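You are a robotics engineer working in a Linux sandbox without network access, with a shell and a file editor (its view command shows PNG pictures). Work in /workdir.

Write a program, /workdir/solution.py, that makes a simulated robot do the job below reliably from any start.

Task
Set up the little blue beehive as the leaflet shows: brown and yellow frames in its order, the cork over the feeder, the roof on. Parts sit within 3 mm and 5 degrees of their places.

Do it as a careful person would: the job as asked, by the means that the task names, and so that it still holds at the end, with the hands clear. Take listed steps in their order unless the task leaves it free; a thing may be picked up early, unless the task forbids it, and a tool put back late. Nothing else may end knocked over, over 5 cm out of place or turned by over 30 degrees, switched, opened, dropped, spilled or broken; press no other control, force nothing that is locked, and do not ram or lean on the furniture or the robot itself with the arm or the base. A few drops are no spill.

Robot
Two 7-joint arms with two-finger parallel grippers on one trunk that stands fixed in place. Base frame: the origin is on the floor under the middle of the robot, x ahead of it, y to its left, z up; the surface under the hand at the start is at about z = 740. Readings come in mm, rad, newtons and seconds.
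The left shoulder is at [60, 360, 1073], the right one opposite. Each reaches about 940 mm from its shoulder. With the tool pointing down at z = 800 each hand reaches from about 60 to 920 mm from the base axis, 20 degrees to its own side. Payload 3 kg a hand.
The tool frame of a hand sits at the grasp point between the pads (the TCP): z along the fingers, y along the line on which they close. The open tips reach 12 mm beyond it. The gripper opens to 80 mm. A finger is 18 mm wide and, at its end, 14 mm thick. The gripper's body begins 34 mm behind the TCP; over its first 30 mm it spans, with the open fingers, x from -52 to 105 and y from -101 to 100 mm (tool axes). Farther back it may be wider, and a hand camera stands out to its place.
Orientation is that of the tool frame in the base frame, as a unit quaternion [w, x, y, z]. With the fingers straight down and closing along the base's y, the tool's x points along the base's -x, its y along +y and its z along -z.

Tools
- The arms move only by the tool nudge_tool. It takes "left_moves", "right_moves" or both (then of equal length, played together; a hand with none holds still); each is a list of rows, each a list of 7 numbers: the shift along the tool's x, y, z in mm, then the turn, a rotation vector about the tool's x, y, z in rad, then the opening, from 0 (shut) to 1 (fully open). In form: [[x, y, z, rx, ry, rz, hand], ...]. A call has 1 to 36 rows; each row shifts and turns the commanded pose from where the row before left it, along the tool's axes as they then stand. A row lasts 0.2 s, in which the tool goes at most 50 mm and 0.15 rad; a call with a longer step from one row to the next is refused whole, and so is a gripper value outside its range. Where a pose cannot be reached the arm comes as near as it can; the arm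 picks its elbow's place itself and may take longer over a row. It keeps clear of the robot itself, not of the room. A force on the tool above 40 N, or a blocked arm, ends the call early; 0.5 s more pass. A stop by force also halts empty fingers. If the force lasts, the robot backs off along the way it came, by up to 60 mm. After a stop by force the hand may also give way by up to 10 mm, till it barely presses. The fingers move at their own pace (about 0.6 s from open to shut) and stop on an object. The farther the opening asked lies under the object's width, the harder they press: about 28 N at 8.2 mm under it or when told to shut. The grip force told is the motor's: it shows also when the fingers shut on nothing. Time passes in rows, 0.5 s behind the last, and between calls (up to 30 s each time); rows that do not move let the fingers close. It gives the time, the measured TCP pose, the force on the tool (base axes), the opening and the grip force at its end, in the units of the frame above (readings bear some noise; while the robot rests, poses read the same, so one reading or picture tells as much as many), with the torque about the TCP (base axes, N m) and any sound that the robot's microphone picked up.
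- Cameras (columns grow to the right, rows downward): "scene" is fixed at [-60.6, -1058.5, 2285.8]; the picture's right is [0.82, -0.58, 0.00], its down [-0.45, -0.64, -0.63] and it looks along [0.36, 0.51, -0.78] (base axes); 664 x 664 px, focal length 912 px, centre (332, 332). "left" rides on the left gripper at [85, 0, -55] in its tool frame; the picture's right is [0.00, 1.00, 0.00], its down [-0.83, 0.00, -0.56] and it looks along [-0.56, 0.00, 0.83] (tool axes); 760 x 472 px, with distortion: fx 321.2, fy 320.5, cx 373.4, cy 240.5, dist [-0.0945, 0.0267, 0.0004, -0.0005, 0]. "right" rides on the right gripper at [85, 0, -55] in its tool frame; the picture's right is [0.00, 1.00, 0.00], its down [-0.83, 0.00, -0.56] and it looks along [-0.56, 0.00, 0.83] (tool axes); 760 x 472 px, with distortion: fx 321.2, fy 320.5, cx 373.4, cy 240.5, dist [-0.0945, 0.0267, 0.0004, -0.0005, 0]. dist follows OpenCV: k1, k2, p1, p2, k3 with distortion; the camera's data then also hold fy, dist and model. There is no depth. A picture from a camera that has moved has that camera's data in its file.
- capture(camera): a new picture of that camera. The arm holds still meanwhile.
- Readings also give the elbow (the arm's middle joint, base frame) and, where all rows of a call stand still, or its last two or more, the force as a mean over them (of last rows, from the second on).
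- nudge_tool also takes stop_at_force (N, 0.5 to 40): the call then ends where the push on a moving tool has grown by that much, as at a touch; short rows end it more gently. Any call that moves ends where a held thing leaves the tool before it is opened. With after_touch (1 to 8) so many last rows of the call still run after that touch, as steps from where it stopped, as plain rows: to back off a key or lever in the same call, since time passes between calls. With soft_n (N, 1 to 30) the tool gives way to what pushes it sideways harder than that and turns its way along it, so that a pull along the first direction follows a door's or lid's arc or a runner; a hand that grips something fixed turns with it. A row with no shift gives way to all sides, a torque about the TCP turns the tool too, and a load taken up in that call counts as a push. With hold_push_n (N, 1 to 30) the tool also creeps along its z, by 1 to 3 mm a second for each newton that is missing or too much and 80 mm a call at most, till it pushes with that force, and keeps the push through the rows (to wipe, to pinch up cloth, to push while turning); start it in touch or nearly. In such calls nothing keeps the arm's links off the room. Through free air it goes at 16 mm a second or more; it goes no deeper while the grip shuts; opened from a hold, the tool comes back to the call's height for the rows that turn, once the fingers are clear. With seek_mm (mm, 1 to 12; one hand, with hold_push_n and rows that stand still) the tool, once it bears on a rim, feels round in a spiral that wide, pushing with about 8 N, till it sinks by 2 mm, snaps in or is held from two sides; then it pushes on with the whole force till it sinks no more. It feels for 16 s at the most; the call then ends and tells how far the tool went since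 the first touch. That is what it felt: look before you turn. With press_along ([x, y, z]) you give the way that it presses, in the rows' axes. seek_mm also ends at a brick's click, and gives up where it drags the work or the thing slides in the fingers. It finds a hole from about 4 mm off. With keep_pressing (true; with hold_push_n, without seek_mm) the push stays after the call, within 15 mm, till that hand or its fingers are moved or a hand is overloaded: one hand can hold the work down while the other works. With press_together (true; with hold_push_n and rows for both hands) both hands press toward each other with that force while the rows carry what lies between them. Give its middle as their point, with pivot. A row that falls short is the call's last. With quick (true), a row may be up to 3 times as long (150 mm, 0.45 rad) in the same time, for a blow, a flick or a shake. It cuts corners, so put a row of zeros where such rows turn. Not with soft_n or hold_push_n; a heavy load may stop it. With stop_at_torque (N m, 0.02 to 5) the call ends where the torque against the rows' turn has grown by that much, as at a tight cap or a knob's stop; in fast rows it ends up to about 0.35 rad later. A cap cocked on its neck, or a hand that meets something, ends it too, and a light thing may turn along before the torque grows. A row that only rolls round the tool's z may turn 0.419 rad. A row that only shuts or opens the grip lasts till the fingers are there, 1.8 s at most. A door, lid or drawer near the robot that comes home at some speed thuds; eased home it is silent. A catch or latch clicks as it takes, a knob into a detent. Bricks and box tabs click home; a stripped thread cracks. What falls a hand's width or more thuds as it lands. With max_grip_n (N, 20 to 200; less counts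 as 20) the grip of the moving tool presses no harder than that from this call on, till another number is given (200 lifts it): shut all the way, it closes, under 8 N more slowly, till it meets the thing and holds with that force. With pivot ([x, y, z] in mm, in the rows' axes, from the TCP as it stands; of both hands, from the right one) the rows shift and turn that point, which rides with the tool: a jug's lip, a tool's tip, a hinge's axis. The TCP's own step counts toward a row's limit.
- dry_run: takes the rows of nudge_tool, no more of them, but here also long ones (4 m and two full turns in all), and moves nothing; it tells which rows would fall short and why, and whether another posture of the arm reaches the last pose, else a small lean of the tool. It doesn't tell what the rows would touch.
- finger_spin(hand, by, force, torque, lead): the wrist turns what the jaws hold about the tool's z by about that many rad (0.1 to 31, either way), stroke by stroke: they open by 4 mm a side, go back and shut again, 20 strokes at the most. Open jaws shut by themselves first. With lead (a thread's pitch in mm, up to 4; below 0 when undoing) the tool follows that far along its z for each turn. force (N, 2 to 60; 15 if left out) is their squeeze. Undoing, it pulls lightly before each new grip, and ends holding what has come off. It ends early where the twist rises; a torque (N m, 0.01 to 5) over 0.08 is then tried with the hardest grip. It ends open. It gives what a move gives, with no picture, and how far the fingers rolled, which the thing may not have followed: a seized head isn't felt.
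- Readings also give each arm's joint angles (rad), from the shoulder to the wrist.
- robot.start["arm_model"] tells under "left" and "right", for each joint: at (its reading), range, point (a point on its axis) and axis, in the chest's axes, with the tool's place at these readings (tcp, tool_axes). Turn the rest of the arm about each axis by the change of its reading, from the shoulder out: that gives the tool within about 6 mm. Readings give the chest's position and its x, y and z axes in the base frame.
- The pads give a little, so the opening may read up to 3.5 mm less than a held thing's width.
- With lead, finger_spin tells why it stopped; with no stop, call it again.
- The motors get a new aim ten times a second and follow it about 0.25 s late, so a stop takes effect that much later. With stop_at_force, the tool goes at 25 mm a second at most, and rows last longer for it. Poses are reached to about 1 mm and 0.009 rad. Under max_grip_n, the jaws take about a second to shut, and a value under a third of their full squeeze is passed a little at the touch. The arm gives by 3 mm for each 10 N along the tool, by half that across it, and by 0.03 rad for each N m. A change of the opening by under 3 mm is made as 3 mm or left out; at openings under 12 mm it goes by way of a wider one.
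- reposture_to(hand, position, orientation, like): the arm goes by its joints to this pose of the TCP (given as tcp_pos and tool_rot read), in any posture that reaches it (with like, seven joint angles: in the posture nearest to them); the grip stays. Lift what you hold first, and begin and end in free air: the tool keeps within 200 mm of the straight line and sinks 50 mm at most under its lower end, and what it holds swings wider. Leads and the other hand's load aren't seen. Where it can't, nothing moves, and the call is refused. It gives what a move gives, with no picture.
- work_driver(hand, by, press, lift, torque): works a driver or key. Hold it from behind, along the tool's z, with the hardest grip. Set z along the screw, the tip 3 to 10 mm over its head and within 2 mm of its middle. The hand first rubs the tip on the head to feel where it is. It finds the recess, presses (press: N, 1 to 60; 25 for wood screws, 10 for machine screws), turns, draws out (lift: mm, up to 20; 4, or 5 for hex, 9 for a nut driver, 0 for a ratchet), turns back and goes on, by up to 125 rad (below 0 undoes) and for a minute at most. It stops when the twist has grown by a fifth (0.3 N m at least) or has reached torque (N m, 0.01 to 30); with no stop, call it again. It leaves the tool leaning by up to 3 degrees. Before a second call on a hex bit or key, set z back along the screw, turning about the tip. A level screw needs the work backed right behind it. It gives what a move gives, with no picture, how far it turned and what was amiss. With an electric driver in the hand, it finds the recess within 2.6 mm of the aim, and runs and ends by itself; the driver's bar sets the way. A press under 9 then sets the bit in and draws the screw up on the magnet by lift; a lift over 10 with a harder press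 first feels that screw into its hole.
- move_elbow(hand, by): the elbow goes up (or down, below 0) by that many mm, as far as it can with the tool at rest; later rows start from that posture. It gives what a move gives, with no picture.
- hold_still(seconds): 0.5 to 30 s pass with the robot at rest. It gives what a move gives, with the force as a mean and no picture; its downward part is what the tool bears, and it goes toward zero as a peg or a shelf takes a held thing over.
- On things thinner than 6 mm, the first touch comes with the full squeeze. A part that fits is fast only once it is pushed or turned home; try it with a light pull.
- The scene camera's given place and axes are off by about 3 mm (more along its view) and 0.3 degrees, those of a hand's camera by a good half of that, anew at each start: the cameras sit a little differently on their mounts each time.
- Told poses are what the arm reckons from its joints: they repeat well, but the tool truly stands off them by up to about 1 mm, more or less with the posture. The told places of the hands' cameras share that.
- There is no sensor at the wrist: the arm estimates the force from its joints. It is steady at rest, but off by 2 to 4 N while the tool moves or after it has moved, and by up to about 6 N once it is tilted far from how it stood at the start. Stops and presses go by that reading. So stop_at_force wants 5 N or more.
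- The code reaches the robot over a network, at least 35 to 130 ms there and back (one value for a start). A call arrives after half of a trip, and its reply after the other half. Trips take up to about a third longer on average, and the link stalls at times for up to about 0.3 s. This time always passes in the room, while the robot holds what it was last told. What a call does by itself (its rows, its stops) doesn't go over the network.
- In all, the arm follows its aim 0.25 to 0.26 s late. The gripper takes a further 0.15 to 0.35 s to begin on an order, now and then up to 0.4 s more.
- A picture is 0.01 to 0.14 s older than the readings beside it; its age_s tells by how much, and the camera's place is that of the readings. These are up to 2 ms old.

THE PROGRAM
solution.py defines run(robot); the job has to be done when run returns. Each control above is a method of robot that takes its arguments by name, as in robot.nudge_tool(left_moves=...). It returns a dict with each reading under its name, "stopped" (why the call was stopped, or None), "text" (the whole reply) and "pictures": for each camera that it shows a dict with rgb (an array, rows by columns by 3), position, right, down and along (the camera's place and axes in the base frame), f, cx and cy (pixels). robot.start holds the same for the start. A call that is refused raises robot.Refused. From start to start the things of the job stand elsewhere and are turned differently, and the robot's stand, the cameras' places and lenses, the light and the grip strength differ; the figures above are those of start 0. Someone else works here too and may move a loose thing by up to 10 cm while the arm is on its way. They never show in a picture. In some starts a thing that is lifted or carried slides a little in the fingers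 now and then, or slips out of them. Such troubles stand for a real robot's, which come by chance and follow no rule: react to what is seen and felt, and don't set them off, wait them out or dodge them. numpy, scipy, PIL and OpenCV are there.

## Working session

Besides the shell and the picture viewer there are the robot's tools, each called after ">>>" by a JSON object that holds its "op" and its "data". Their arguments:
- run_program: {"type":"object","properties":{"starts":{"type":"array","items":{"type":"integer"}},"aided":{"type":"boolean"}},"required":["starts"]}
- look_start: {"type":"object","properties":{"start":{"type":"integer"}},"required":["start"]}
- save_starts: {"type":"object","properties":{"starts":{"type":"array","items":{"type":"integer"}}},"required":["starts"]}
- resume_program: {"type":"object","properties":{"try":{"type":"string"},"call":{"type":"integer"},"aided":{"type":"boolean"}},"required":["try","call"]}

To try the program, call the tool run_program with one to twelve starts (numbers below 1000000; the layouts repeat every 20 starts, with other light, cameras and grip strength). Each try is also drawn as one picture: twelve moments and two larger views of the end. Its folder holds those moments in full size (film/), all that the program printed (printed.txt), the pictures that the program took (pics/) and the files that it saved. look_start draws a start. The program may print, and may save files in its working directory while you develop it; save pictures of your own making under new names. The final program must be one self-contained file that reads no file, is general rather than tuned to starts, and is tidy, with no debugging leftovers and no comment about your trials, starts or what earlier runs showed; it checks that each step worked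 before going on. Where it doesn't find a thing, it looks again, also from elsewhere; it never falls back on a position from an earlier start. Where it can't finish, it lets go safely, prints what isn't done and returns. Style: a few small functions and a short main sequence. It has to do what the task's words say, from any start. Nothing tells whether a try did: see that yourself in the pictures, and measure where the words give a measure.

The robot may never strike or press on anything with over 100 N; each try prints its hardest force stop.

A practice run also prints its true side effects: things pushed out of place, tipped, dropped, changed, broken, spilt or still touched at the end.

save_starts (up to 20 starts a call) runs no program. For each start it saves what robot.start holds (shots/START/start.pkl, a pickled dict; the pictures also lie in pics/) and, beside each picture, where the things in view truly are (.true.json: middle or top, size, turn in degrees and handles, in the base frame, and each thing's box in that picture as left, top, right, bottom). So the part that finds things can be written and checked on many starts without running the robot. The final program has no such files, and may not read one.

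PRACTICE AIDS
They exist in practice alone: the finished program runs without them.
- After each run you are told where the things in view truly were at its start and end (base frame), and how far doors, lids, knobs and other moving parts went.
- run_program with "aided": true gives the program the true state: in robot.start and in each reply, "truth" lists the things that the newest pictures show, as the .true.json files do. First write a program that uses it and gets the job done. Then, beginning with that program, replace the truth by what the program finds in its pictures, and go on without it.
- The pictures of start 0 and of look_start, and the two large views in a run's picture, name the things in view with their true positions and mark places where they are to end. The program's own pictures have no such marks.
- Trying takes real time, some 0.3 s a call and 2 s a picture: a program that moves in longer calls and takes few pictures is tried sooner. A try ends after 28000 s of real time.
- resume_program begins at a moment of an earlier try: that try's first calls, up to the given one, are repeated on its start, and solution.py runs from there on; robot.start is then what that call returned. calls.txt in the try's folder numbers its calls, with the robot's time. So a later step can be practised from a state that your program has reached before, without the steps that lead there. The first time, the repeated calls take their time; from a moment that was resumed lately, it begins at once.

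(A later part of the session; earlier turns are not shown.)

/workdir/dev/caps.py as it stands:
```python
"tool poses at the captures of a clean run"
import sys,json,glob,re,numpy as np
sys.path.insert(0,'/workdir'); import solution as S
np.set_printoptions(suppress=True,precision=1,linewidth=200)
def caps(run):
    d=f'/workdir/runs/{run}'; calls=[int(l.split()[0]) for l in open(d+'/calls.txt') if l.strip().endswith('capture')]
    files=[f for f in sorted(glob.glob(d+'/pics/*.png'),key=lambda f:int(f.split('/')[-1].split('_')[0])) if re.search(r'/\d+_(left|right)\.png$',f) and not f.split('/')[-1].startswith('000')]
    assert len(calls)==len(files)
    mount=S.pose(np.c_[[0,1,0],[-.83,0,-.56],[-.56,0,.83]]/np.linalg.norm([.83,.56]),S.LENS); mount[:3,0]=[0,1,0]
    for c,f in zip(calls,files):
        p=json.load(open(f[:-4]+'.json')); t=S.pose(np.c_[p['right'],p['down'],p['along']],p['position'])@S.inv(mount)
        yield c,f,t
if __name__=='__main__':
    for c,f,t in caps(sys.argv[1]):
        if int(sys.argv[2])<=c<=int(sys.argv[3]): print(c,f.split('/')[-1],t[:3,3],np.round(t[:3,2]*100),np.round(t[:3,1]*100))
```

View /tmp/a.jpg

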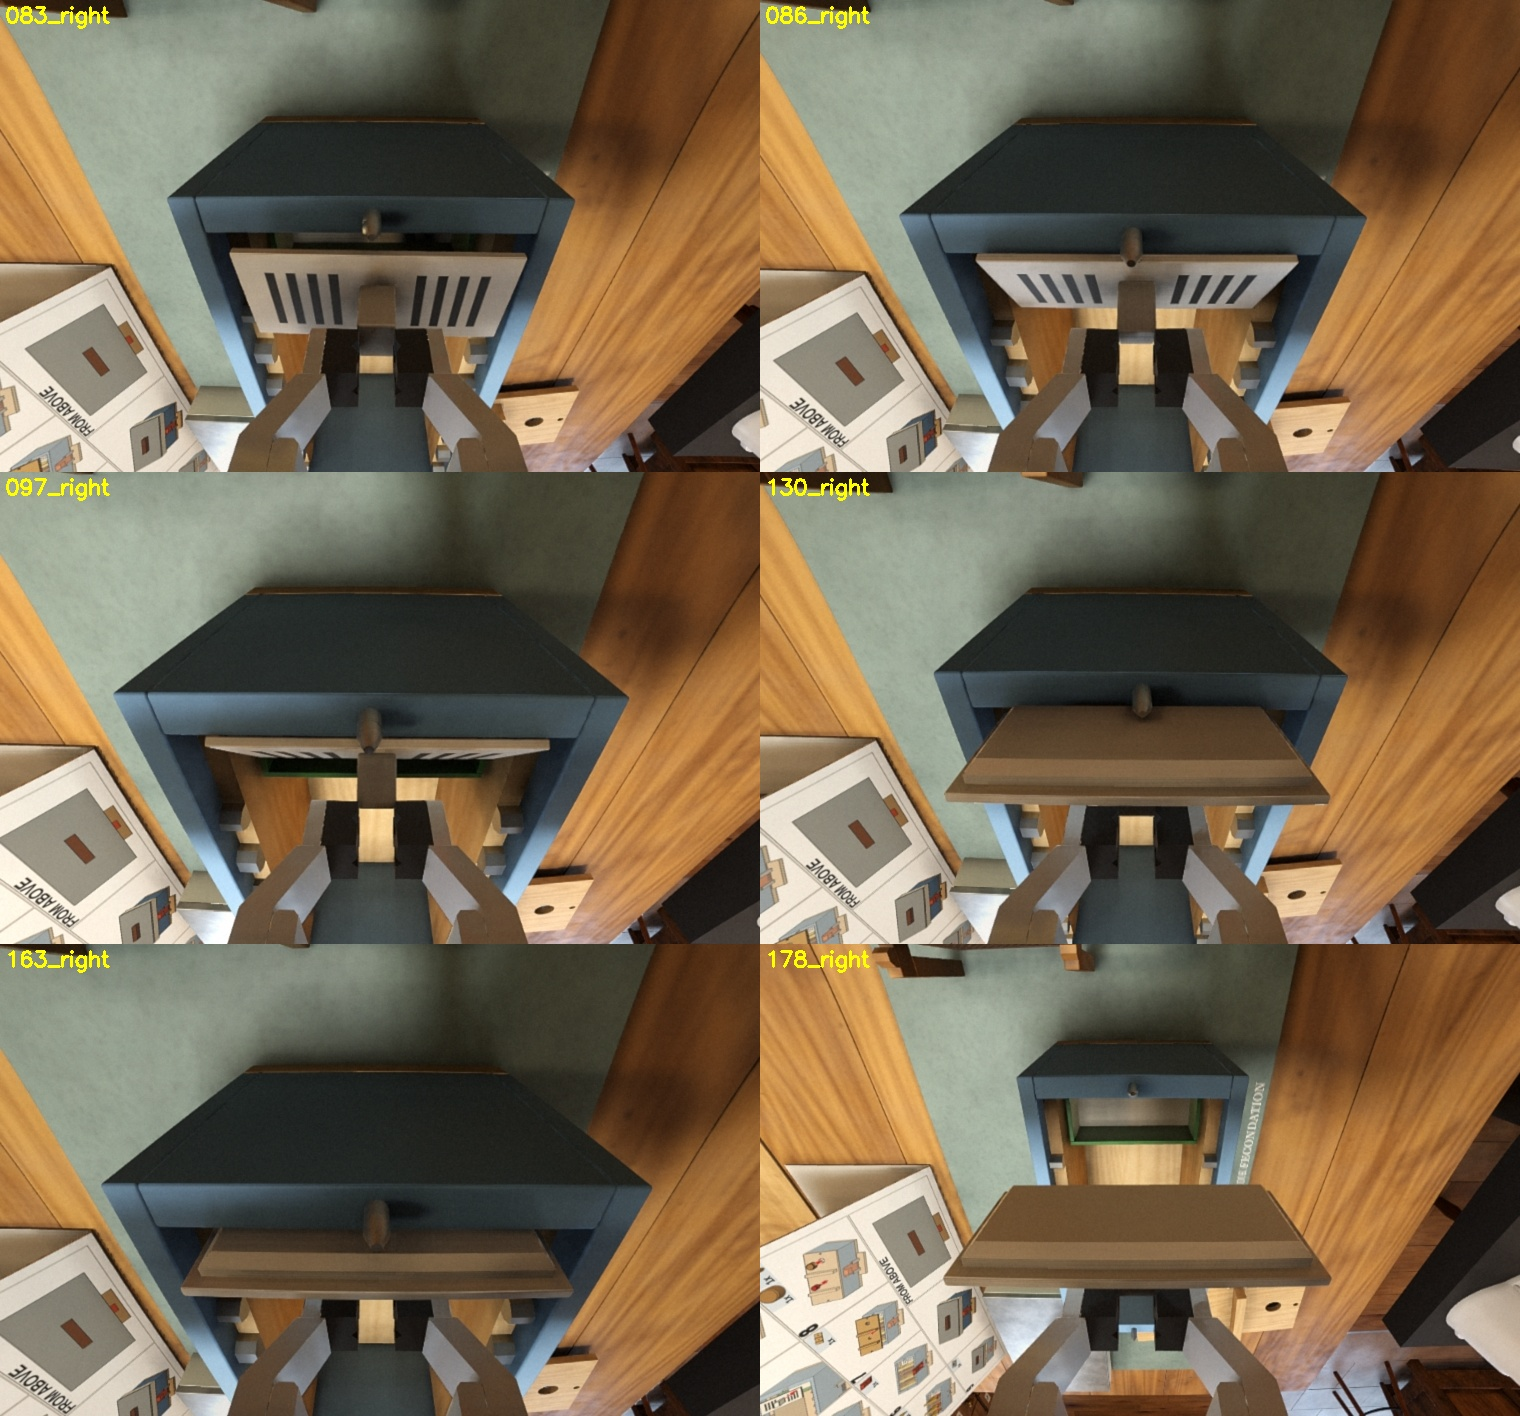

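View /workdir/runs/032_start94/film.png

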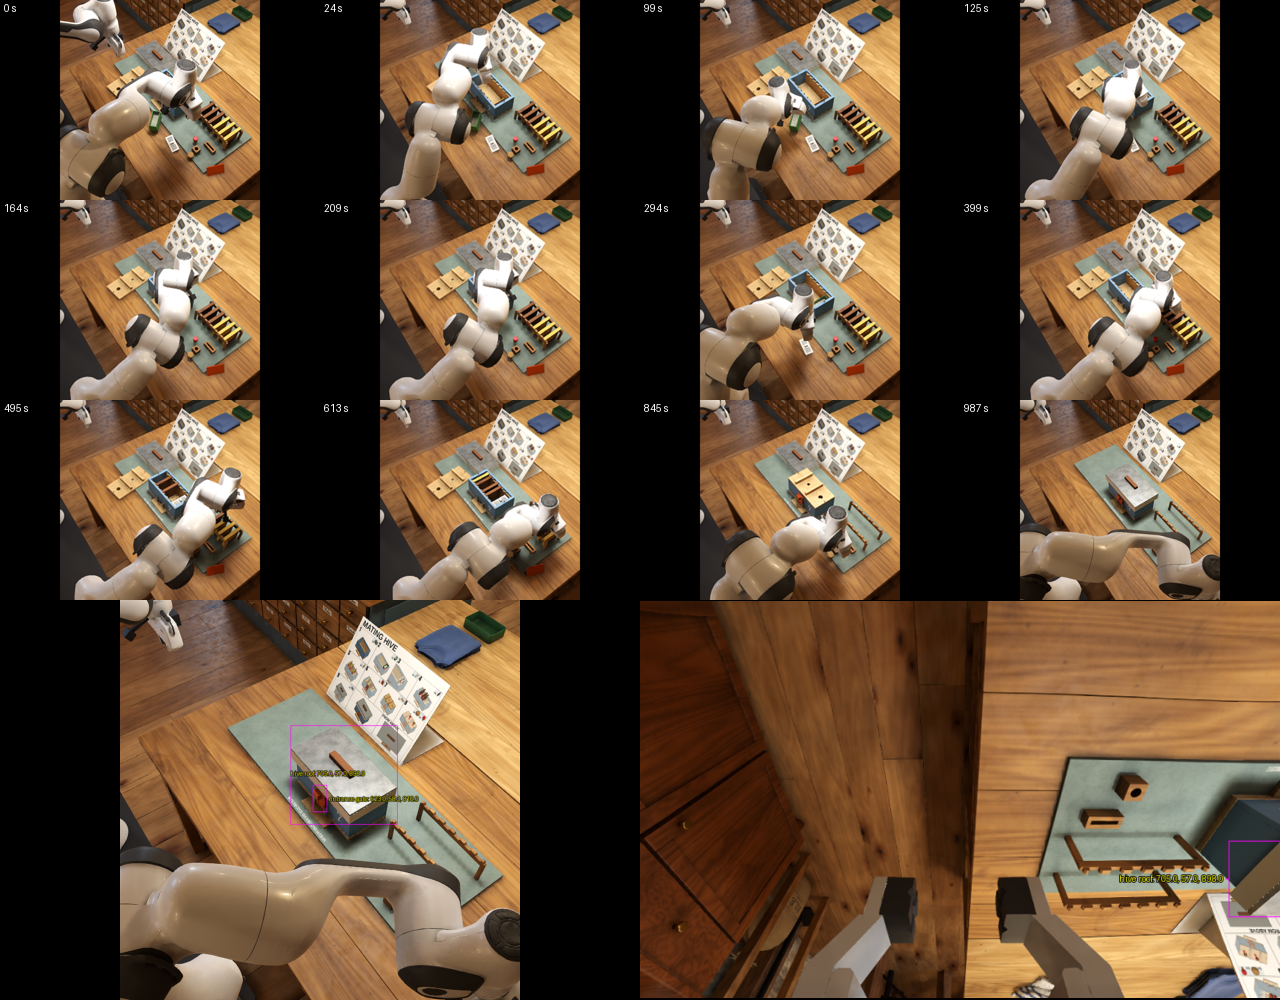

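```bash
cd /workdir; sed -n 1,24p solution.py; sed -n 325,660p solution.py
```

```text
"""Sets up the little blue mating hive as its leaflet shows.

Every part is a small solid model. It is found by fitting the model's edges to the pictures of the
hand cameras, taken with a grasp that is free both where it lies and where it goes, measured again
in the fingers, set down by feel and checked in its place. Lengths are in mm, angles in degrees,
and a pose is a 4 x 4 matrix.
"""
from collections import namedtuple
from contextlib import suppress
from functools import cached_property
from itertools import chain, islice, product

import cv2
import numpy as np
from scipy.spatial import ConvexHull
from scipy.spatial.transform import Rotation

X, Y, Z = np.eye(3)
HERE = np.eye(4)
TABLE, MAT = 740, 752


# ---------------------------------------------------------------- poses


# ---------------------------------------------------------------- seeing

def sample(image, pixels):
    """The values of an image at any array of pixels; 0 beyond its border."""
    flat = pixels.reshape(-1, 2).astype(np.float32)
    grid = np.resize(flat, (len(flat) // 1024 + 1, 1024, 2))
    values = cv2.remap(image, grid, None, cv2.INTER_LINEAR)
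    return values.reshape(-1, *image.shape[2:])[:len(flat)].reshape(pixels.shape[:-1] + image.shape[2:])


def smooth(image):
    return cv2.GaussianBlur(np.float32(image), (0, 0), 0.8)


def clarity(gx, gy, nx, ny):
    """How clearly, from 0 to 1, colour slopes (gx, gy) show an edge with the normal (nx, ny)."""
    across, along = (np.sqrt(dot(g, g)) for g in (gx * nx + gy * ny, gx * ny - gy * nx))
    strength = np.maximum(across - 1.5 * along, 0)
    return strength / (strength + 0.04)


class View:
    """One picture of a hand camera. Bodies are the (shape, pose) pairs of the hands in it."""

    def __init__(self, picture, mount=HERE, bodies=()):
        axes = Rotation.from_matrix(np.c_[picture["right"], picture["down"], picture["along"]])
        self.told = pose(axes.as_matrix(), picture["position"])
        self.camera = self.told @ mount
        self.lens = np.r_[picture["f"], picture.get("fy", picture["f"]), picture["cx"], picture["cy"],
                          picture.get("dist", np.zeros(5))].tolist()
        self.image, self.bodies, self.tints = picture["rgb"], list(bodies), {}
        self.height, self.width = self.image.shape[:2]
        self.slopes = [cv2.Sobel(np.log(smooth(self.image) + 40), -1, dx, 1 - dx, scale=1 / 8) for dx in (1, 0)]

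    @property
    def hsv(self):
        return cv2.cvtColor(smooth(self.image) / 255, cv2.COLOR_RGB2HSV)

    def keep_changes(self, older_image):
        """Makes searches pass over whatever looks as it did in an older picture from the same place."""
        now, before = smooth(self.image), smooth(older_image)
        before *= np.median((now + 1) / (before + 1), axis=(0, 1))
        expected = np.clip(now, *[bound(before, np.ones((7, 7))) for bound in (cv2.erode, cv2.dilate)])
        changed = abs(np.log((now + 20) / (expected + 20))).max(-1) > 0.12
        changed = cv2.dilate(cv2.erode(np.uint8(changed), np.ones((3, 3))), np.ones((11, 11)))
        self.edges_by_direction *= changed
        return self

    def project(self, points):
        fx, fy, cx, cy, k1, k2, p1, p2, k3 = self.lens
        inward = inv(self.camera)[:3].astype(points.dtype)
        local = inward[:, :3] @ points.reshape(-1, 3).T + inward[:, 3:]
        x, y = np.clip(local[:2] / np.maximum(local[2], 1), -2, 2)
        r = x * x + y * y
        gain = 1 + r * (k1 + r * (k2 + r * k3)) + 2 * p1 * y + 2 * p2 * x
        pixels = np.stack([(x * gain + p2 * r) * fx + cx, (y * gain + p1 * r) * fy + cy], -1)
        return pixels.reshape(points.shape[:-1] + (2,))

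    def covers(self, pixels):
        column, row = pixels[..., 0], pixels[..., 1]
        return (column > 4) & (column < self.width - 5) & (row > 4) & (row < self.height - 5)

    def outline(self, points, directions):
        """The pixels of edge points and the picture's normals to their edges."""
        pixels = self.project(points)
        along = self.project(points + 0.5 * directions) - pixels + 1e-9
        return pixels, unit(np.stack([along[..., 1], -along[..., 0]], -1))

    def facing(self, edges, places):
        """What share of each edge's length is turned to the camera, for one pose or an array of them."""
        points, directions, first, second = edges.transpose(1, 0, 2)
        eyes = (inv(places) @ self.camera)[..., :3, 3].astype(edges.dtype)
        a, b, along = (eyes @ v.T - dot(points, v) for v in (first, second, directions))
        squares = dot(eyes, eyes)[..., None] - 2 * eyes @ points.T + dot(points, points)
        return ((a * b < 0) | (a > 0) & (dot(first, second) < 0.8)) * np.sqrt(abs(1.001 - along ** 2 / squares))

    def edges_of(self, shape, place, others=()):
        """The edge points of a shape that show in this view, and their directions, in the shape's axes."""
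        points = apply(place, shape.edges[:, 0])
        seen = (self.facing(shape.edges, place) > 0.25) & self.covers(self.project(points))
        for body, at in [(shape, place), *others, *self.bodies]:
            seen[seen] = ~body.hides(apply(inv(at), points[seen]), (inv(at) @ self.camera)[:3, 3])
        return shape.edges[seen, 0], shape.edges[seen, 1]

    def nearest_edges(self, pixels, normals, reach):
        """For each pixel, the offset along its normal to the likeliest edge, and that edge's clarity."""
        offsets = np.arange(-reach - 0.5, reach + 0.6, 0.5)
        line = pixels[:, None] + offsets[:, None] * normals[:, None]
        lines = line + np.multiply.outer((-1.2, 0, 1.2), normals[:, None, ::-1] * (1, -1))
        profile = clarity(*(sample(s, lines) for s in self.slopes), *normals.T[:, :, None, None]).mean(0)
        before, here, after = profile[:, :-2], profile[:, 1:-1], profile[:, 2:]
        peaks = here * (here >= before) * (here > after)
        best = np.arange(len(pixels)), (peaks * np.exp(-(offsets[1:-1] / reach) ** 2)).argmax(1)
        fine = (after - before)[best] / np.maximum((2 * here - before - after)[best], 1e-6) / 4
        return offsets[1:-1][best[1]] + np.clip(fine, -0.25, 0.25), peaks[best]

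    def tinted(self, colour):
        """A weight that is 1 at and beside the pixels of a colour (ranges of hue, saturation and value)."""
        if colour not in self.tints:
            hsv, (low, high) = self.hsv, np.transpose(np.float64(colour))
            hsv[..., 0] = (hsv[..., 0] - low[0]) % 360 + low[0]
            inside = cv2.dilate(cv2.erode(cv2.inRange(hsv, low, high), np.ones((3, 3))), np.ones((9, 9)))
            self.tints[colour] = 0.4 + 0.6 * np.float32(inside > 0)
        return self.tints[colour]

    @cached_property
    def edges_by_direction(self):
        """Eight maps of the clarity of edges, from 0 to 255."""
        normals = np.float32([(np.cos(a), np.sin(a)) for a in np.arange(8) * np.pi / 8])
        return np.array([np.uint8(255 * clarity(*self.slopes, nx, ny) + 0.5) for nx, ny in normals])

    def pixels_per_mm(self, points):
        return self.lens[0] / np.median(np.linalg.norm(points - self.camera[:3, 3], axis=-1))

    def bustle(self, thing, points, others):
        """How many edges of a thing's colour, and of no other known thing, lie around each point."""
        edges = self.edges_by_direction.max(0) / np.float32(255) * self.tinted(thing.colour) ** 4
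        for shape, place in [*others, *self.bodies]:
            for corners in (apply(place, solid) for solid in shape.solids):
                if corners[:, 2].max() > MAT + 4:
                    cv2.fillConvexPoly(edges, cv2.convexHull(np.int32(self.project(corners))), 0)
        blur = 0.4 * thing.shape.radius * self.pixels_per_mm(points)
        around = cv2.GaussianBlur(edges, (0, 0), blur) * cv2.GaussianBlur(self.tinted(thing.colour), (0, 0), blur) ** 6
        return sample(around, self.project(points))

    def rough_judge(self, thing, blur, count):
        """A quick score for arrays of poses, from some edge points that may be off by blur pixels."""
        patch, tint = np.ones((2 * round(blur / 2) + 1,) * 2), self.tinted(thing.colour)
        maps = np.array([cv2.GaussianBlur(cv2.dilate(np.uint8(edges * tint), patch), (0, 0), blur / 2)
                         for edges in self.edges_by_direction])
        bar = 20 + 0.6 * maps.mean(0, dtype=np.float32)
        edges = np.float32(RANDOM.permutation(thing.shape.edges)[:count])

        def judge(places):
            places = np.float32(places)
            directions = edges[:, 1] @ np.swapaxes(places[..., :3, :3], -1, -2)
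            pixels, normals = self.outline(apply(places, edges[:, 0]), directions)
            covered = self.covers(pixels)
            column, row = np.int32(pixels[..., 0] + 0.5) * covered, np.int32(pixels[..., 1] + 0.5) * covered
            direction = np.int32(np.arctan2(normals[..., 1], normals[..., 0]) * 8 / np.pi + 8.5) % 8
            return ((maps[direction, row, column] - bar[row, column]) * covered * self.facing(edges, places)).sum(-1)
        return judge


NUDGES = twist(0.01 * np.eye(6))
RANDOM = np.random.default_rng(0)
GLIMPSE = 60  # an outline shorter than this tells nothing
STILL_THERE, FOUND, BEYOND_DOUBT = 0.26, 0.33, 0.4  # the least qualities of matches


class Match(namedtuple("Match", "place borne shown")):
    """A pose of a thing, with the length of its outline that should show and that the views bear out."""

    evidence = property(lambda self: self.borne - 0.25 * self.shown)
    quality = property(lambda self: self.borne / (self.shown + 15))


def best_of(matches):
    return max(matches, key=lambda match: match.evidence)


def edge_equations(view, place, edges, motions, reach):
    """Weighted linear equations for how much of each small motion brings edge points onto the picture's edges."""
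    points = apply(place, edges[0])
    pixels, normals = view.outline(points, edges[1] @ place[:3, :3].T)
    offsets, strengths = view.nearest_edges(pixels, normals, reach)
    rates = ((view.project(apply(motions, points)) - pixels) * normals).sum(-1).T / 0.01
    return np.c_[rates, offsets] * (strengths / np.sqrt(1 + (offsets / (0.25 * reach)) ** 2))[:, None]


def solve(equations):
    rows = np.vstack(equations)
    return np.linalg.lstsq(rows[:, :-1], rows[:, -1], rcond=None)[0]


def fit(shape, start, views, others, spread, frame):
    """The pose near start at which a shape's edges lie on those of the views. Spread tells, for the
    three shifts and the three turns along the axes of a frame, how far off start may be."""
    total, place, stiffness = np.zeros(6), start, 1.5 / np.maximum(spread, 0.01)
    for reach in (6, 4, 2.5, 2):
        seen = [view.edges_of(shape, place, others) for view in views]
        for _ in range(2):
            equations = [edge_equations(view, place, edges, about(frame, NUDGES), reach)
                         for view, edges in zip(views, seen) if len(edges[0])]
            total += solve([*equations, np.c_[np.diag(stiffness), -stiffness * total]])
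            place = about(frame, twist(total)) @ start
    return place


def rate(thing, place, views, others):
    """The match of a thing at a pose. Edges of one direction alone count for nothing."""
    totals = np.zeros(2)
    for view in views:
        points, directions = view.edges_of(thing.shape, place, others)
        if len(points):
            points, directions = apply(place, points), directions @ place[:3, :3].T
            rays = unit(points - view.camera[:3, 3])
            lengths = thing.shape.spacing * np.linalg.norm(np.cross(directions, rays), axis=1)
            pixels, normals = view.outline(points, directions)
            offsets, strengths = view.nearest_edges(pixels, normals, 2)
            borne = strengths * np.exp(-(offsets / 1.5) ** 2) * sample(view.tinted(thing.colour), pixels)
            totals += [2 * np.sqrt(abs(np.linalg.det(normals.T * lengths * w @ normals))) for w in (borne, 1)]
    return Match(place, *totals)


def distinct(thing, places, scores, count, apart):
    """The best few poses, leaving out those that put the thing nearly where a better one does."""
    places, kept = places[np.argsort(-scores)[:60 * count]], []
    marks = thing.shape.bounds * (Z if thing.round else 1)
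    while len(places) and len(kept) < count:
        kept.append(places[0])
        places = places[np.linalg.norm(apply(places, marks) - apply(places[0], marks), axis=-1).max(1) > apart]
    return np.array(kept)


def roam(thing, guesses, views, spread, frame):
    """A few poses that roughly explain the views, got by letting ever fewer of the best guesses wander."""
    def judge(blur):
        count = 80 if blur > 4 else 140
        judges = [v.rough_judge(thing, min(blur * v.pixels_per_mm(guesses[:, :3, 3]), 12), count) for v in views]
        return lambda places: np.concatenate(
            [sum(j(some) for j in judges) for some in np.array_split(places, places.size // 16000 + 1)])

    counts = (250, 42, 13, 7) if len(guesses) > 25000 else (42, 13, 7) if len(guesses) > 2000 else (14, 5, 3)
    places = distinct(thing, guesses, judge(6)(guesses), counts[0], 8)
    for count, (blur, size) in zip(counts[1:], [(6, 1.5), (4, 1.0), (2, 0.4)][4 - len(counts):]):
        score = judge(blur)
        for _ in range(4):
            steps = twist(RANDOM.normal(size=(len(places), 30, 6)) * spread * np.linspace(0, size, 30)[:, None])
            tries = places[:, None] @ steps if frame is None else about(frame, steps) @ places[:, None]
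            places = tries[np.arange(len(places)), score(tries).argmax(1)]
        places = distinct(thing, places, score(places), count, 4)
    return places


def plausible(thing, place, others):
    """1 for a thing that rests on something, less if it floats or sinks in, 0 if it is another of its kind."""
    middle = apply(place, thing.shape.middle)
    if any(shape is thing.shape and np.linalg.norm(apply(at, shape.middle) - middle) < 10 for shape, at in others):
        return 0
    sunk = np.any([shape.distance(apply(inv(at) @ place, thing.shape.wire)) < -2.5 for shape, at in others], axis=0)
    return np.exp(-max(0, abs(clearance([(thing.shape, place)], others, 20)) - 3) / 8 - 5 * sunk.mean())


def recognise(thing, guesses, views, others, spread, frame=None, resting=False):
    """The best match of a thing in the views; the first guess is also tried as it is. Spread is
    along the axes of a frame, or the thing's own. A resting thing has to touch something."""
    matches = []
    for start in (guesses[0], *roam(thing, guesses, views, spread, frame)):
        place = fit(thing.shape, start, views, others, spread, start if frame is None else frame)
        match = rate(thing, place, views, others)
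        matches.append(match._replace(borne=match.borne * plausible(thing, place, others)) if resting else match)
    return best_of(matches)


def track(thing, views, others, spread, frame=None, drops=()):
    """The match of a thing near where it was, or lower by any of some drops. If that is poor it is
    sought farther off, in the ways in which it is loose. It counts as moved only if that suits the
    views clearly better."""
    def refit(start, play):
        axes = start if frame is None else frame
        match = rate(thing, fit(thing.shape, start, views, others, play, axes), views, others)
        strayed = untwist(about(inv(axes), match.place @ inv(start))) / spread
        return match._replace(borne=match.borne * np.exp(-strayed @ strayed / 25))

    def better(old, new):
        return new if new.evidence > max(old.evidence, 0) + 0.06 * old.shown + 3 else old

    moved = best_of(refit(shift(z=-drop) @ thing.place, spread) for drop in (0, *drops))
    match = better(refit(thing.place, spread / 8), moved)
    if match.quality < FOUND and match.shown > GLIMPSE:
        loose = spread * (spread > 1)
        far = recognise(thing, jitter(match.place, 4 * loose, frame, 800), views, others, loose, frame)
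        if far.quality > BEYOND_DOUBT:
            return better(match, far)
    return match


def jitter(place, spread, frame=None, count=400):
    """Guesses around a pose, beginning with the pose itself."""
    steps = twist(RANDOM.normal(size=(count, 6)) * spread * np.linspace(0, 2, count)[:, None])
    return about(place if frame is None else frame, steps) @ place


def busy_spots(thing, views, others, low, high, count):
    """Places for a thing's middle between two corners, most of them where its colour has many edges."""
    spots = RANDOM.uniform(low, high, size=(5 * count, 3))
    weights = sum(np.sqrt(view.bustle(thing, spots, others)) for view in views) ** 3.5 + 1e-15
    return RANDOM.choice(spots, count, p=weights / weights.sum())


def scatter(thing, rest, views, others, area):
    """Guesses of a thing at rest on the table or the mat, between two corners (x, y)."""
    count = int(np.clip(np.prod(area[1] - area[0]) / 3, 1500, 20000))
    places = twist(np.outer(RANDOM.uniform(0, 360, count), np.eye(6)[5])) @ rest @ shift(*-thing.shape.middle)
    height = -apply(places[0], thing.shape.corners)[:, 2].min()
    low, high = [*area[0], TABLE + height], [*area[1], MAT + 2 + height]
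    places[:, :3, 3] += busy_spots(thing, views, others, low, high, count)
    return places


def search(thing, views, others, area):
    """The best match of a thing at rest in an area. Its other rests are tried unless it is plainly upright."""
    matches = []
    for rest in thing.rests:
        guesses = scatter(thing, rest, views, others, np.array(area, float))
        matches.append(recognise(thing, guesses, views, others, thing.play, resting=True))
        if matches[0].quality > 0.6 and matches[0].shown > 500:
            break
    return best_of(matches)


def hunt(thing, views, others, count=50000):
    """The best match of a thing that may have tumbled into any pose near where it was."""
    (low, high), alike = around(thing, 180), [other for other in others if other[0] is thing.shape]
    rests = [pose(thing.place[:3, :3]) @ turned @ rest @ shift(*-thing.shape.middle)
             for turned, rest in product(thing.turns, thing.rests)]
    turns = RANDOM.normal(size=(count, 6)) * RANDOM.exponential(30, (count, 1)) * (0, 0, 0, 1, 1, 1)
    guesses = twist(turns) @ RANDOM.choice(rests, count)
    guesses[:, :3, 3] += busy_spots(thing, views, alike, [*low, TABLE], [*high, 920], count)
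    for size in (3, 1.5, 0):
        match = recognise(thing, guesses, views, others, thing.play, resting=True)
        guesses = jitter(match.place, size * thing.play, count=3000)
    return match


def around(thing, distance):
    return thing.middle[:2] - distance, thing.middle[:2] + distance


def level(place):
    """The nearest pose that stands flat on the mat."""
    return shift(*place[:2, 3], MAT) @ turn(Z, untwist(place)[5])
```

```bash
cd /workdir; sed -n 976,1062p solution.py; ls src; cat dev/build.sh; cat dev/debug.py; cat dev/resume.py; cat dev/sub.py; ls runs | tr '\n' ' '
```

```text
def seated(part):
    error, top = off_seat(part), part.shape.bounds[-1] * Z
    offset = apply(error, top)[0] - top
    straight = angle(error[:3, 2], Z) < 8 if part.round else gap(HERE, error)[1] < 4
    return straight and np.hypot(*offset[:2]) < part.tolerance and -5 < offset[2] < 2.5


def on_the_board(part):
    return part.place is not None and MAT - 3 < part.heights.min() < MAT + 12


class Bench:
    """The arms and the things on the table, as they were last seen."""

    def __init__(self, robot):
        self.arms = Arm(robot, "left"), Arm(robot, "right")
        self.hive, self.board = Thing("hive", HIVE, ANY), Thing("board", BOARD, ANY)
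        self.parts = unpack(self.hive)
        self.hive_in_doubt = False
        self.shots, self.shots_before_lift, self.lifted_from = [], [], None

    def others(self, thing):
        things = self.hive, self.board, *self.parts
        return [(other.shape, other.place) for other in things if other is not thing and other.place is not None]

    def note(self, thing, place):
        """Notes where a thing is; what is fitted to the hive or lies on the board goes with it."""
        for part in self.parts:
            if thing is (self.hive if part.fitted else self.board if on_the_board(part) else None):
                part.place = place @ inv(thing.place) @ part.place
        thing.place = place

    def use(self, arm):
        """Sends the other arm out of the way."""
        for other in self.arms:
            if other is not arm and not other.parked:
                other.travel(other.home)
        return arm

    def overview(self, arm, attempt):
        """Two views of an arm's half of the table, from other places at each attempt."""
        views = []
        for y in (400, 130):
            x, yaw = ((570, 0), (480, 20), (650, -20))[attempt % 3]
            self.use(arm).travel(shift(x, y * arm.side, 1090) @ turn(Z, yaw) @ turn(Y, 14) @ DOWN)
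            views.append(arm.look())
        return views

    def look_around(self, arm, target, height, yaws):
        views = []
        for yaw in yaws:
            self.use(arm).travel(arm.vantage(target, height, yaw))
            views.append(arm.look())
            self.shots = [*self.shots[-3:], (arm, arm.tool, arm.opening, views[-1].image)]
        return views

    def look_for_changes(self):
        """The last views from before the lift taken anew, showing only what has changed since."""
        views, shots, self.shots_before_lift = [], self.shots_before_lift, []
        for arm, tool, arm.opening, old in shots:
            self.use(arm).travel(tool)
            views.append(arm.look().keep_changes(old))
        return views

    def look_at(self, thing, attempt=0):
        """Two close views of a thing; the hive is measured too if it is near."""
        arm = min(self.arms, key=lambda a: np.linalg.norm(a.shoulder - thing.middle) + 100 * a.parked)
        height = max(950, thing.heights.max() + 100)
        views = self.look_around(arm, thing.middle, height, np.array([-45, 45]) + (0, -25, 25)[attempt % 3] * arm.side)
        if np.linalg.norm(thing.middle - self.hive.middle) < 150:
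            self.follow_base(thing, views)
        return views

    def survey(self):
        """Finds everything that is to be handled."""
        sides = self.find_hive()
        self.sort_frames(sides[self.arms[1]])
        for part in sorted(self.parts, key=lambda part: -part.shape.radius):
            if part.place is None:
                part.place = self.find(part, sides.get)

    def find_hive(self):
        """Finds the hive and its board, and learns how each camera sits on its mount. Gives each arm's overview."""
        for attempt in range(4):
            sides = {arm: self.overview(arm, attempt) for arm in self.arms}
a_geometry.py
b_models.py
c_vision.py
d_arm.py
e_plan.py
f_job.py
cd /workdir; if [ "$1" = final ]; then cat src/*.py > solution.py; else cat src/*.py dev/debug.py $1 > solution.py; fi; python3 -c "import ast;ast.parse(open('solution.py').read())"; wc -l solution.py


# ---- development logging
import pickle, time, traceback
np.set_printoptions(suppress=True, precision=1, linewidth=200)
_LOG = open('log.txt', 'w'); _TRUTH = []; _T0 = time.time(); _N = [0]; _STATE = {}
_NAME = {'feeder': 'hive feeder', 'cork': 'cork bung', 'roof': 'hive roof', 'hive': 'hive body', 'brown frame': 'brown comb frame', 'yellow frame': 'yellow foundation frame', 'board': 'hive parts board'}
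def _log(*a): print(f'{time.time()-_T0:4.0f}s #{_N[0]}', *a, file=_LOG, flush=True)
def _err(t):
    c = [t.middle - x['centre'] for x in _TRUTH if x['name'] == _NAME.get(t.name, t.name) and 'centre' in x]
    return 'err ' + str(min(c, key=np.linalg.norm).round(1)) if c else ''
def _shot(view, items, label):
    px = [view.project(apply(p, view.edges_of(t.shape, p, _STATE['job'].others(t))[0])) for t, p in items]
    im = np.ascontiguousarray((255 * (view.image / 255) ** .8).astype(np.uint8)[:, :, ::-1])
    for q, col in zip(px, ((255, 0, 255), (0, 255, 0), (255, 255, 0))):
        for a in q: cv2.circle(im, tuple(np.int32(a * 16)), 12, col, -1, cv2.LINE_AA, 4)
    cv2.putText(im, f'{view.n} {label}', (5, 22), 0, .7, (0, 255, 255), 2)
    cv2.imwrite(f'v{view.n:03d}.jpg', im)
class _Robot:
    def __init__(s, r): s.r = r; s.start = r.start; s.Refused = r.Refused; s.pics = 0
    def __getattr__(s, k):
        def f(**kw):
            out = getattr(s.r, k)(**kw); _N[0] += 1
            if k == 'capture': _TRUTH[:] = out.get('truth', []); s.pics += 1; _STATE['pic'] = out['pictures'][kw['camera']]
            if k == 'nudge_tool' and out['stopped']: _log('   STOP', out['stopped'].replace('the force on the tool changed by as much as was asked', 'touch').split(';')[0], kw.get('stop_at_force'))
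            if k == 'nudge_tool' and 'short' in out['text']: _log('   SHORT', [l for l in out['text'].split('\n') if 'short' in l])
            if k == 'nudge_tool' and 'sound' in out['text']: _log('   SOUND', [l for l in out['text'].split('\n') if 'sound' in l])
            if k == 'dry_run' and 'short' in out['text']: _log('   dry', out['text'][:150])
            if k == 'reposture_to': _log('   REPOSTURE', out[kw['hand'] + '_joint angles'])
            return out
        return f
def _wrap(cls, name, after=None, before=None):
    f = getattr(cls, name)
    def g(s, *a, **k):
        if before: before(s, *a, **k)
        try: r = f(s, *a, **k)
        except Trouble as e:
            if not hasattr(e, 'told'): _log('TROUBLE in', name, str(e)[:110]); e.told = 1
            raise
        if after: after(s, r, *a, **k)
        return r
    setattr(cls, name, g)
def _all(j): return (j.hive, j.board, *j.parts)
def _look(s, v, *a):
    v.n = s.robot.pics; _STATE['views'] = (_STATE.get('views', []) + [v])[-2:]
    job = _STATE['job']; pic = dict(_STATE['pic']); pic['rgb'] = cv2.imencode('.png', pic['rgb'])[1]
    pickle.dump(dict(pic=pic, mount=s.mount, tool=s.tool, width=s.width, call=_N[0], truth=list(_TRUTH), arm=s.name, joints=s.reading[s.name + '_joint angles'], places=[t.place for t in _all(job)]), open(f'v{v.n:03d}.pkl', 'wb'))
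_wrap(Arm, 'look', _look)
_wrap(Arm, 'unwind', before=lambda s: _log('   UNWIND', s.name, s.reading[s.name + '_joint angles'], s.tool[:3, 3]))
def _q(s, t, views): m = rate(t, t.place, views, s.others(t)); return f'q{m.quality:.2f}/{m.shown:.0f}'
def _pre(s, t, *a, **k): _STATE['before'] = t.middle
def _follow(s, r, t, views, *a, **k):
    if t.name != 'hive' or not r or rate(t, t.place, views, s.others(t)).quality < .4 or np.linalg.norm(t.middle - _STATE['before']) > 1.5: _log(f'   v{views[-1].n} follow', t.name, '' if r else 'FALSE', _q(s, t, views), 'moved', t.middle - _STATE['before'], _err(t))
    if (t.name != 'hive' and not t.fitted) or not r:
        for v in views: _shot(v, [(t, t.place), (s.hive, s.hive.place)], 'follow ' + t.name)
_wrap(Job, 'follow', _follow, _pre)
def _locate(tag):
    def f(s, r, t, *a):
        vs = _STATE['views']; e = untwist(off_seat(t)) if t.base.place is not None else np.full(6, 99); _log(f'v{vs[-1].n} {tag}', t.name, '' if r else 'FALSE', _q(s, t, vs), t.middle, 'tilt', round(angle(t.place[:3, 2], Z)), _err(t), e if np.linalg.norm(e[:3]) < 40 else '')
        for v in vs: _shot(v, [(t, t.place), (s.hive, s.hive.place)], tag + ' ' + t.name)
    return f
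_wrap(Job, 'locate', _locate('LOCATE')); _wrap(Job, 'sits', _locate('SITS'))
_wrap(Job, 'examine', lambda s, r, t, *a: _log(f'  v{_STATE["views"][-1].n} examine q{r.quality:.2f}/{r.shown:.0f}', apply(r.place, t.shape.middle)[0]) if r.quality < BEYOND_DOUBT else 0)
def _dump(s, name): pickle.dump(dict(call=_N[0], places=[t.place for t in _all(s)], fitted=[t.fitted for t in _all(s)], mounts=[a.mount for a in s.arms], postures=[a.posture for a in s.arms]), open(name, 'wb'))
def _survey(s, r):
    _log('SURVEY', s.hive.place[:3, 3], s.board.place[:3, 3], [untwist(a.mount) for a in s.arms])
    pickle.dump([t.place for t in _all(s)], open('places.pkl', 'wb')); _STATE['surveyed'] = 1
_wrap(Job, 'survey', _survey)
_wrap(Job, 'install', before=lambda s, t: _dump(s, f'state{s.parts.index(t)}.pkl'))
_wrap(Job, 'find', lambda s, r, t, v: _log('FIND', t.name, apply(r, t.shape.middle)[0], round(angle(r[:3, 2], Z))) if 'surveyed' in _STATE else 0)
_cal = Job.calibrate
_wrap(Job, 'calibrate', lambda s, r, a, e: _log('  CAL', a.name, r, _q(s, s.hive, _STATE['views'])))
_wrap(Job, 'find_hive', lambda s, r, *a: _log('FIND hive', s.hive.place[:3, 3]) if 'surveyed' in _STATE else 0)
def _show(h): return f"{h.arm.name[0]} c{h.cost:.1f} at{(h.grip.pose[:3,3]).round()} w{h.grip.width} tilt{angle(h.tool[:3,2],-Z):.0f} wr{h.arm.wrist(h.tool)[1]:.0f} st{h.arm.stretch(h.tool):.0f} rise{h.rise}"
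_wrap(Job, 'plan', lambda s, p, t: _log('  PLAN', _show(p.pick), '>', _show(p.put), 'RELAY' if p.relay else '') if p else _log('  NO PLAN'))
_wrap(Job, 'unwedge', lambda s, r, t: _log('  UNWEDGED', t.middle))
_wrap(Job, 'set_down', lambda s, r, t: _log('  SET DOWN', t.middle))
_wrap(Job, 'seize', lambda s, r, t, h, *a: _log('  SEIZED width', h.arm.width, 'q3', h.arm.reading[h.arm.name + '_joint angles'][:3]))
_off_seat = off_seat
def off_seat(part, rise=None):
    e = _off_seat(part, rise or 0)
    if rise is not None:
        a = _STATE['job'].holder; top = apply(e, part.shape.bounds[-1] * Z)[0] - part.shape.bounds[-1] * Z
        _log(f'     at{rise:.0f}', untwist(e), 'top', top[:2], 'high', round((apply(e, part.shape.bounds) - part.shape.bounds)[:, 2].max(), 1), 'F', a.reading[a.name + '_ft_force'])
    return e
for _n in ('put', 'lift', 'hand_over', 'let_go'): _wrap(Job, _n)
_init = Job.__init__
def _job(s, r): _init(s, r); _STATE['job'] = s
Job.__init__ = _job
_run = run
def run(robot):
    try: _run(_Robot(robot))
    except Exception: _log(traceback.format_exc()); print('CRASH')
    import resource; _u = resource.getrusage(resource.RUSAGE_SELF); _log('END', sum(p.fitted for p in _STATE['job'].parts), 'MB', _u.ru_maxrss // 1024, 'cpu', round(_u.ru_utime))
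"usage: resume.py RUN K  -> builds solution.py that goes on at part K; prints the call to resume at"
import sys,pickle,os,base64
raw=open(f'/workdir/runs/{sys.argv[1]}/state{sys.argv[2]}.pkl','rb').read(); d=pickle.loads(raw)
open('/tmp/resume_extra.py','w').write(f'''
import base64
_SAVED = pickle.loads(base64.b64decode({base64.b64encode(raw)!r}))
def _restore(s):
    for t, p, f in zip(_all(s), _SAVED['places'], _SAVED['fitted']): t.place, t.fitted = p, f
    for a, m, q in zip(s.arms, _SAVED['mounts'], _SAVED['postures']): a.mount, a.posture, a.opening = m, q, a.width
    _N[0] = _SAVED['call']; _STATE['surveyed'] = 1
Job.survey = _restore
_install = Job.install
Job.install = lambda s, p: None if p.fitted else _install(s, p)
''')
os.system('sh /workdir/dev/build.sh /tmp/resume_extra.py'); print('call',d['call'])
def sub(f,*pairs):
    f='/workdir/src/'+f if '/' not in f else f
    s=open(f).read()
    for a,b in pairs:
        assert a in s,(f,a)
        s=s.replace(a,b)
    open(f,'w').write(s)
002_start3 003_start3 004_start7 005_start7 006_start0 006_start14 007_start10 007_start15 007_start16 007_start3 007_start6 007_start9 008_start7 009_start3 009_start7 010_start7 011_start0 011_start14 011_start15 011_start3 011_start6 011_start7 012_start0 012_start1 012_start13 012_start14 012_start15 012_start2 012_start3 012_start4 012_start5 012_start6 013_start10 013_start11 013_start12 013_start16 013_start17 013_start18 013_start19 013_start8 013_start9 014_start10 014_start11 014_start12 014_start16 014_start17 014_start18 014_start19 014_start2 014_start8 014_start9 015_start0 015_start12 015_start14 015_start16 015_start19 015_start2 015_start3 015_start5 015_start7 015_start9 016_start20 016_start21 016_start22 016_start23 016_start24 016_start25 016_start26 016_start27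 016_start32 016_start39 017_start40 017_start41 017_start42 017_start43 017_start44 017_start45 017_start46 017_start47 017_start48 017_start49 018_start0 018_start1 018_start10 018_start13 018_start2 018_start4 018_start6 018_start7 019_start50 019_start51 019_start52 019_start53 019_start54 019_start55 019_start56 019_start57 019_start58 019_start59 020_start60 020_start61 020_start62 020_start63 020_start64 020_start65 020_start66 020_start67 020_start68 020_start69 020_start70 020_start71 021_start68 021_start70 022_start70 023_start70 024_start70 025_start70 026_start70 027_start70 028_start68 029_start72 029_start73 029_start74 029_start75 029_start76 029_start77 029_start78 029_start79 029_start82 029_start88 029_start90 029_start92 030_start67 030_start70 030_start77 031_start65 031_start67 031_start70 032_start100 032_start101 032_start102 032_start103 032_start104 032_start93 032_start94 032_start95 032_start96 032_start97 032_start98 032_start99 
```

```bash
cd /workdir/dev; python3 caps.py 032_start94 170 200; cd ../runs/032_start94; python3 - <<'E'
import cv2,numpy as np,glob
fs=['067_right','070_right','076_right','083_right']+[f.split('/')[-1][:-4] for f in sorted(glob.glob('pics/2[01]*_right.png'))][:4]
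ims=[]
for f in fs:
    im=cv2.imread(f'pics/{f}.png'); im=(255*(im/255)**.7).astype(np.uint8); cv2.putText(im,f,(5,22),0,.7,(0,255,255),2); ims.append(im)
cv2.imwrite('/tmp/a.jpg',np.vstack([np.hstack(ims[i:i+2]) for i in (0,2,4,6)]))
E
```

```text
170 198_right.png [ 538.4 -224.   949.2] [   0.    0. -100.] [-100.   -0.   -0.]
175 204_right.png [ 502.6 -178.6  799.8] [   1.    0. -100.] [21. 98.  0.]
181 211_right.png [703.6 -38.4 910.3] [  -0.    1. -100.] [-100.    0.    0.]
184 214_right.png [702.6 -38.1 871.8] [  -0.    0. -100.] [-100.    1.    0.]
187 217_right.png [704.3 -38.1 860.5] [  -1.    0. -100.] [-100.    1.    1.]
191 221_right.png [699.  -37.4 960.7] [   0.    0. -100.] [32. 95.  0.]
193 224_right.png [702.2 -41.9 961. ] [  -0.    0. -100.] [-95.  32.   0.]
195 226_right.png [ 774.4 -145.9  950.5] [   1.   -1. -100.] [49. 87. -0.]
197 228_right.png [ 781.5 -175.8  949.2] [   0.    0. -100.] [-87.  50.  -0.]
```

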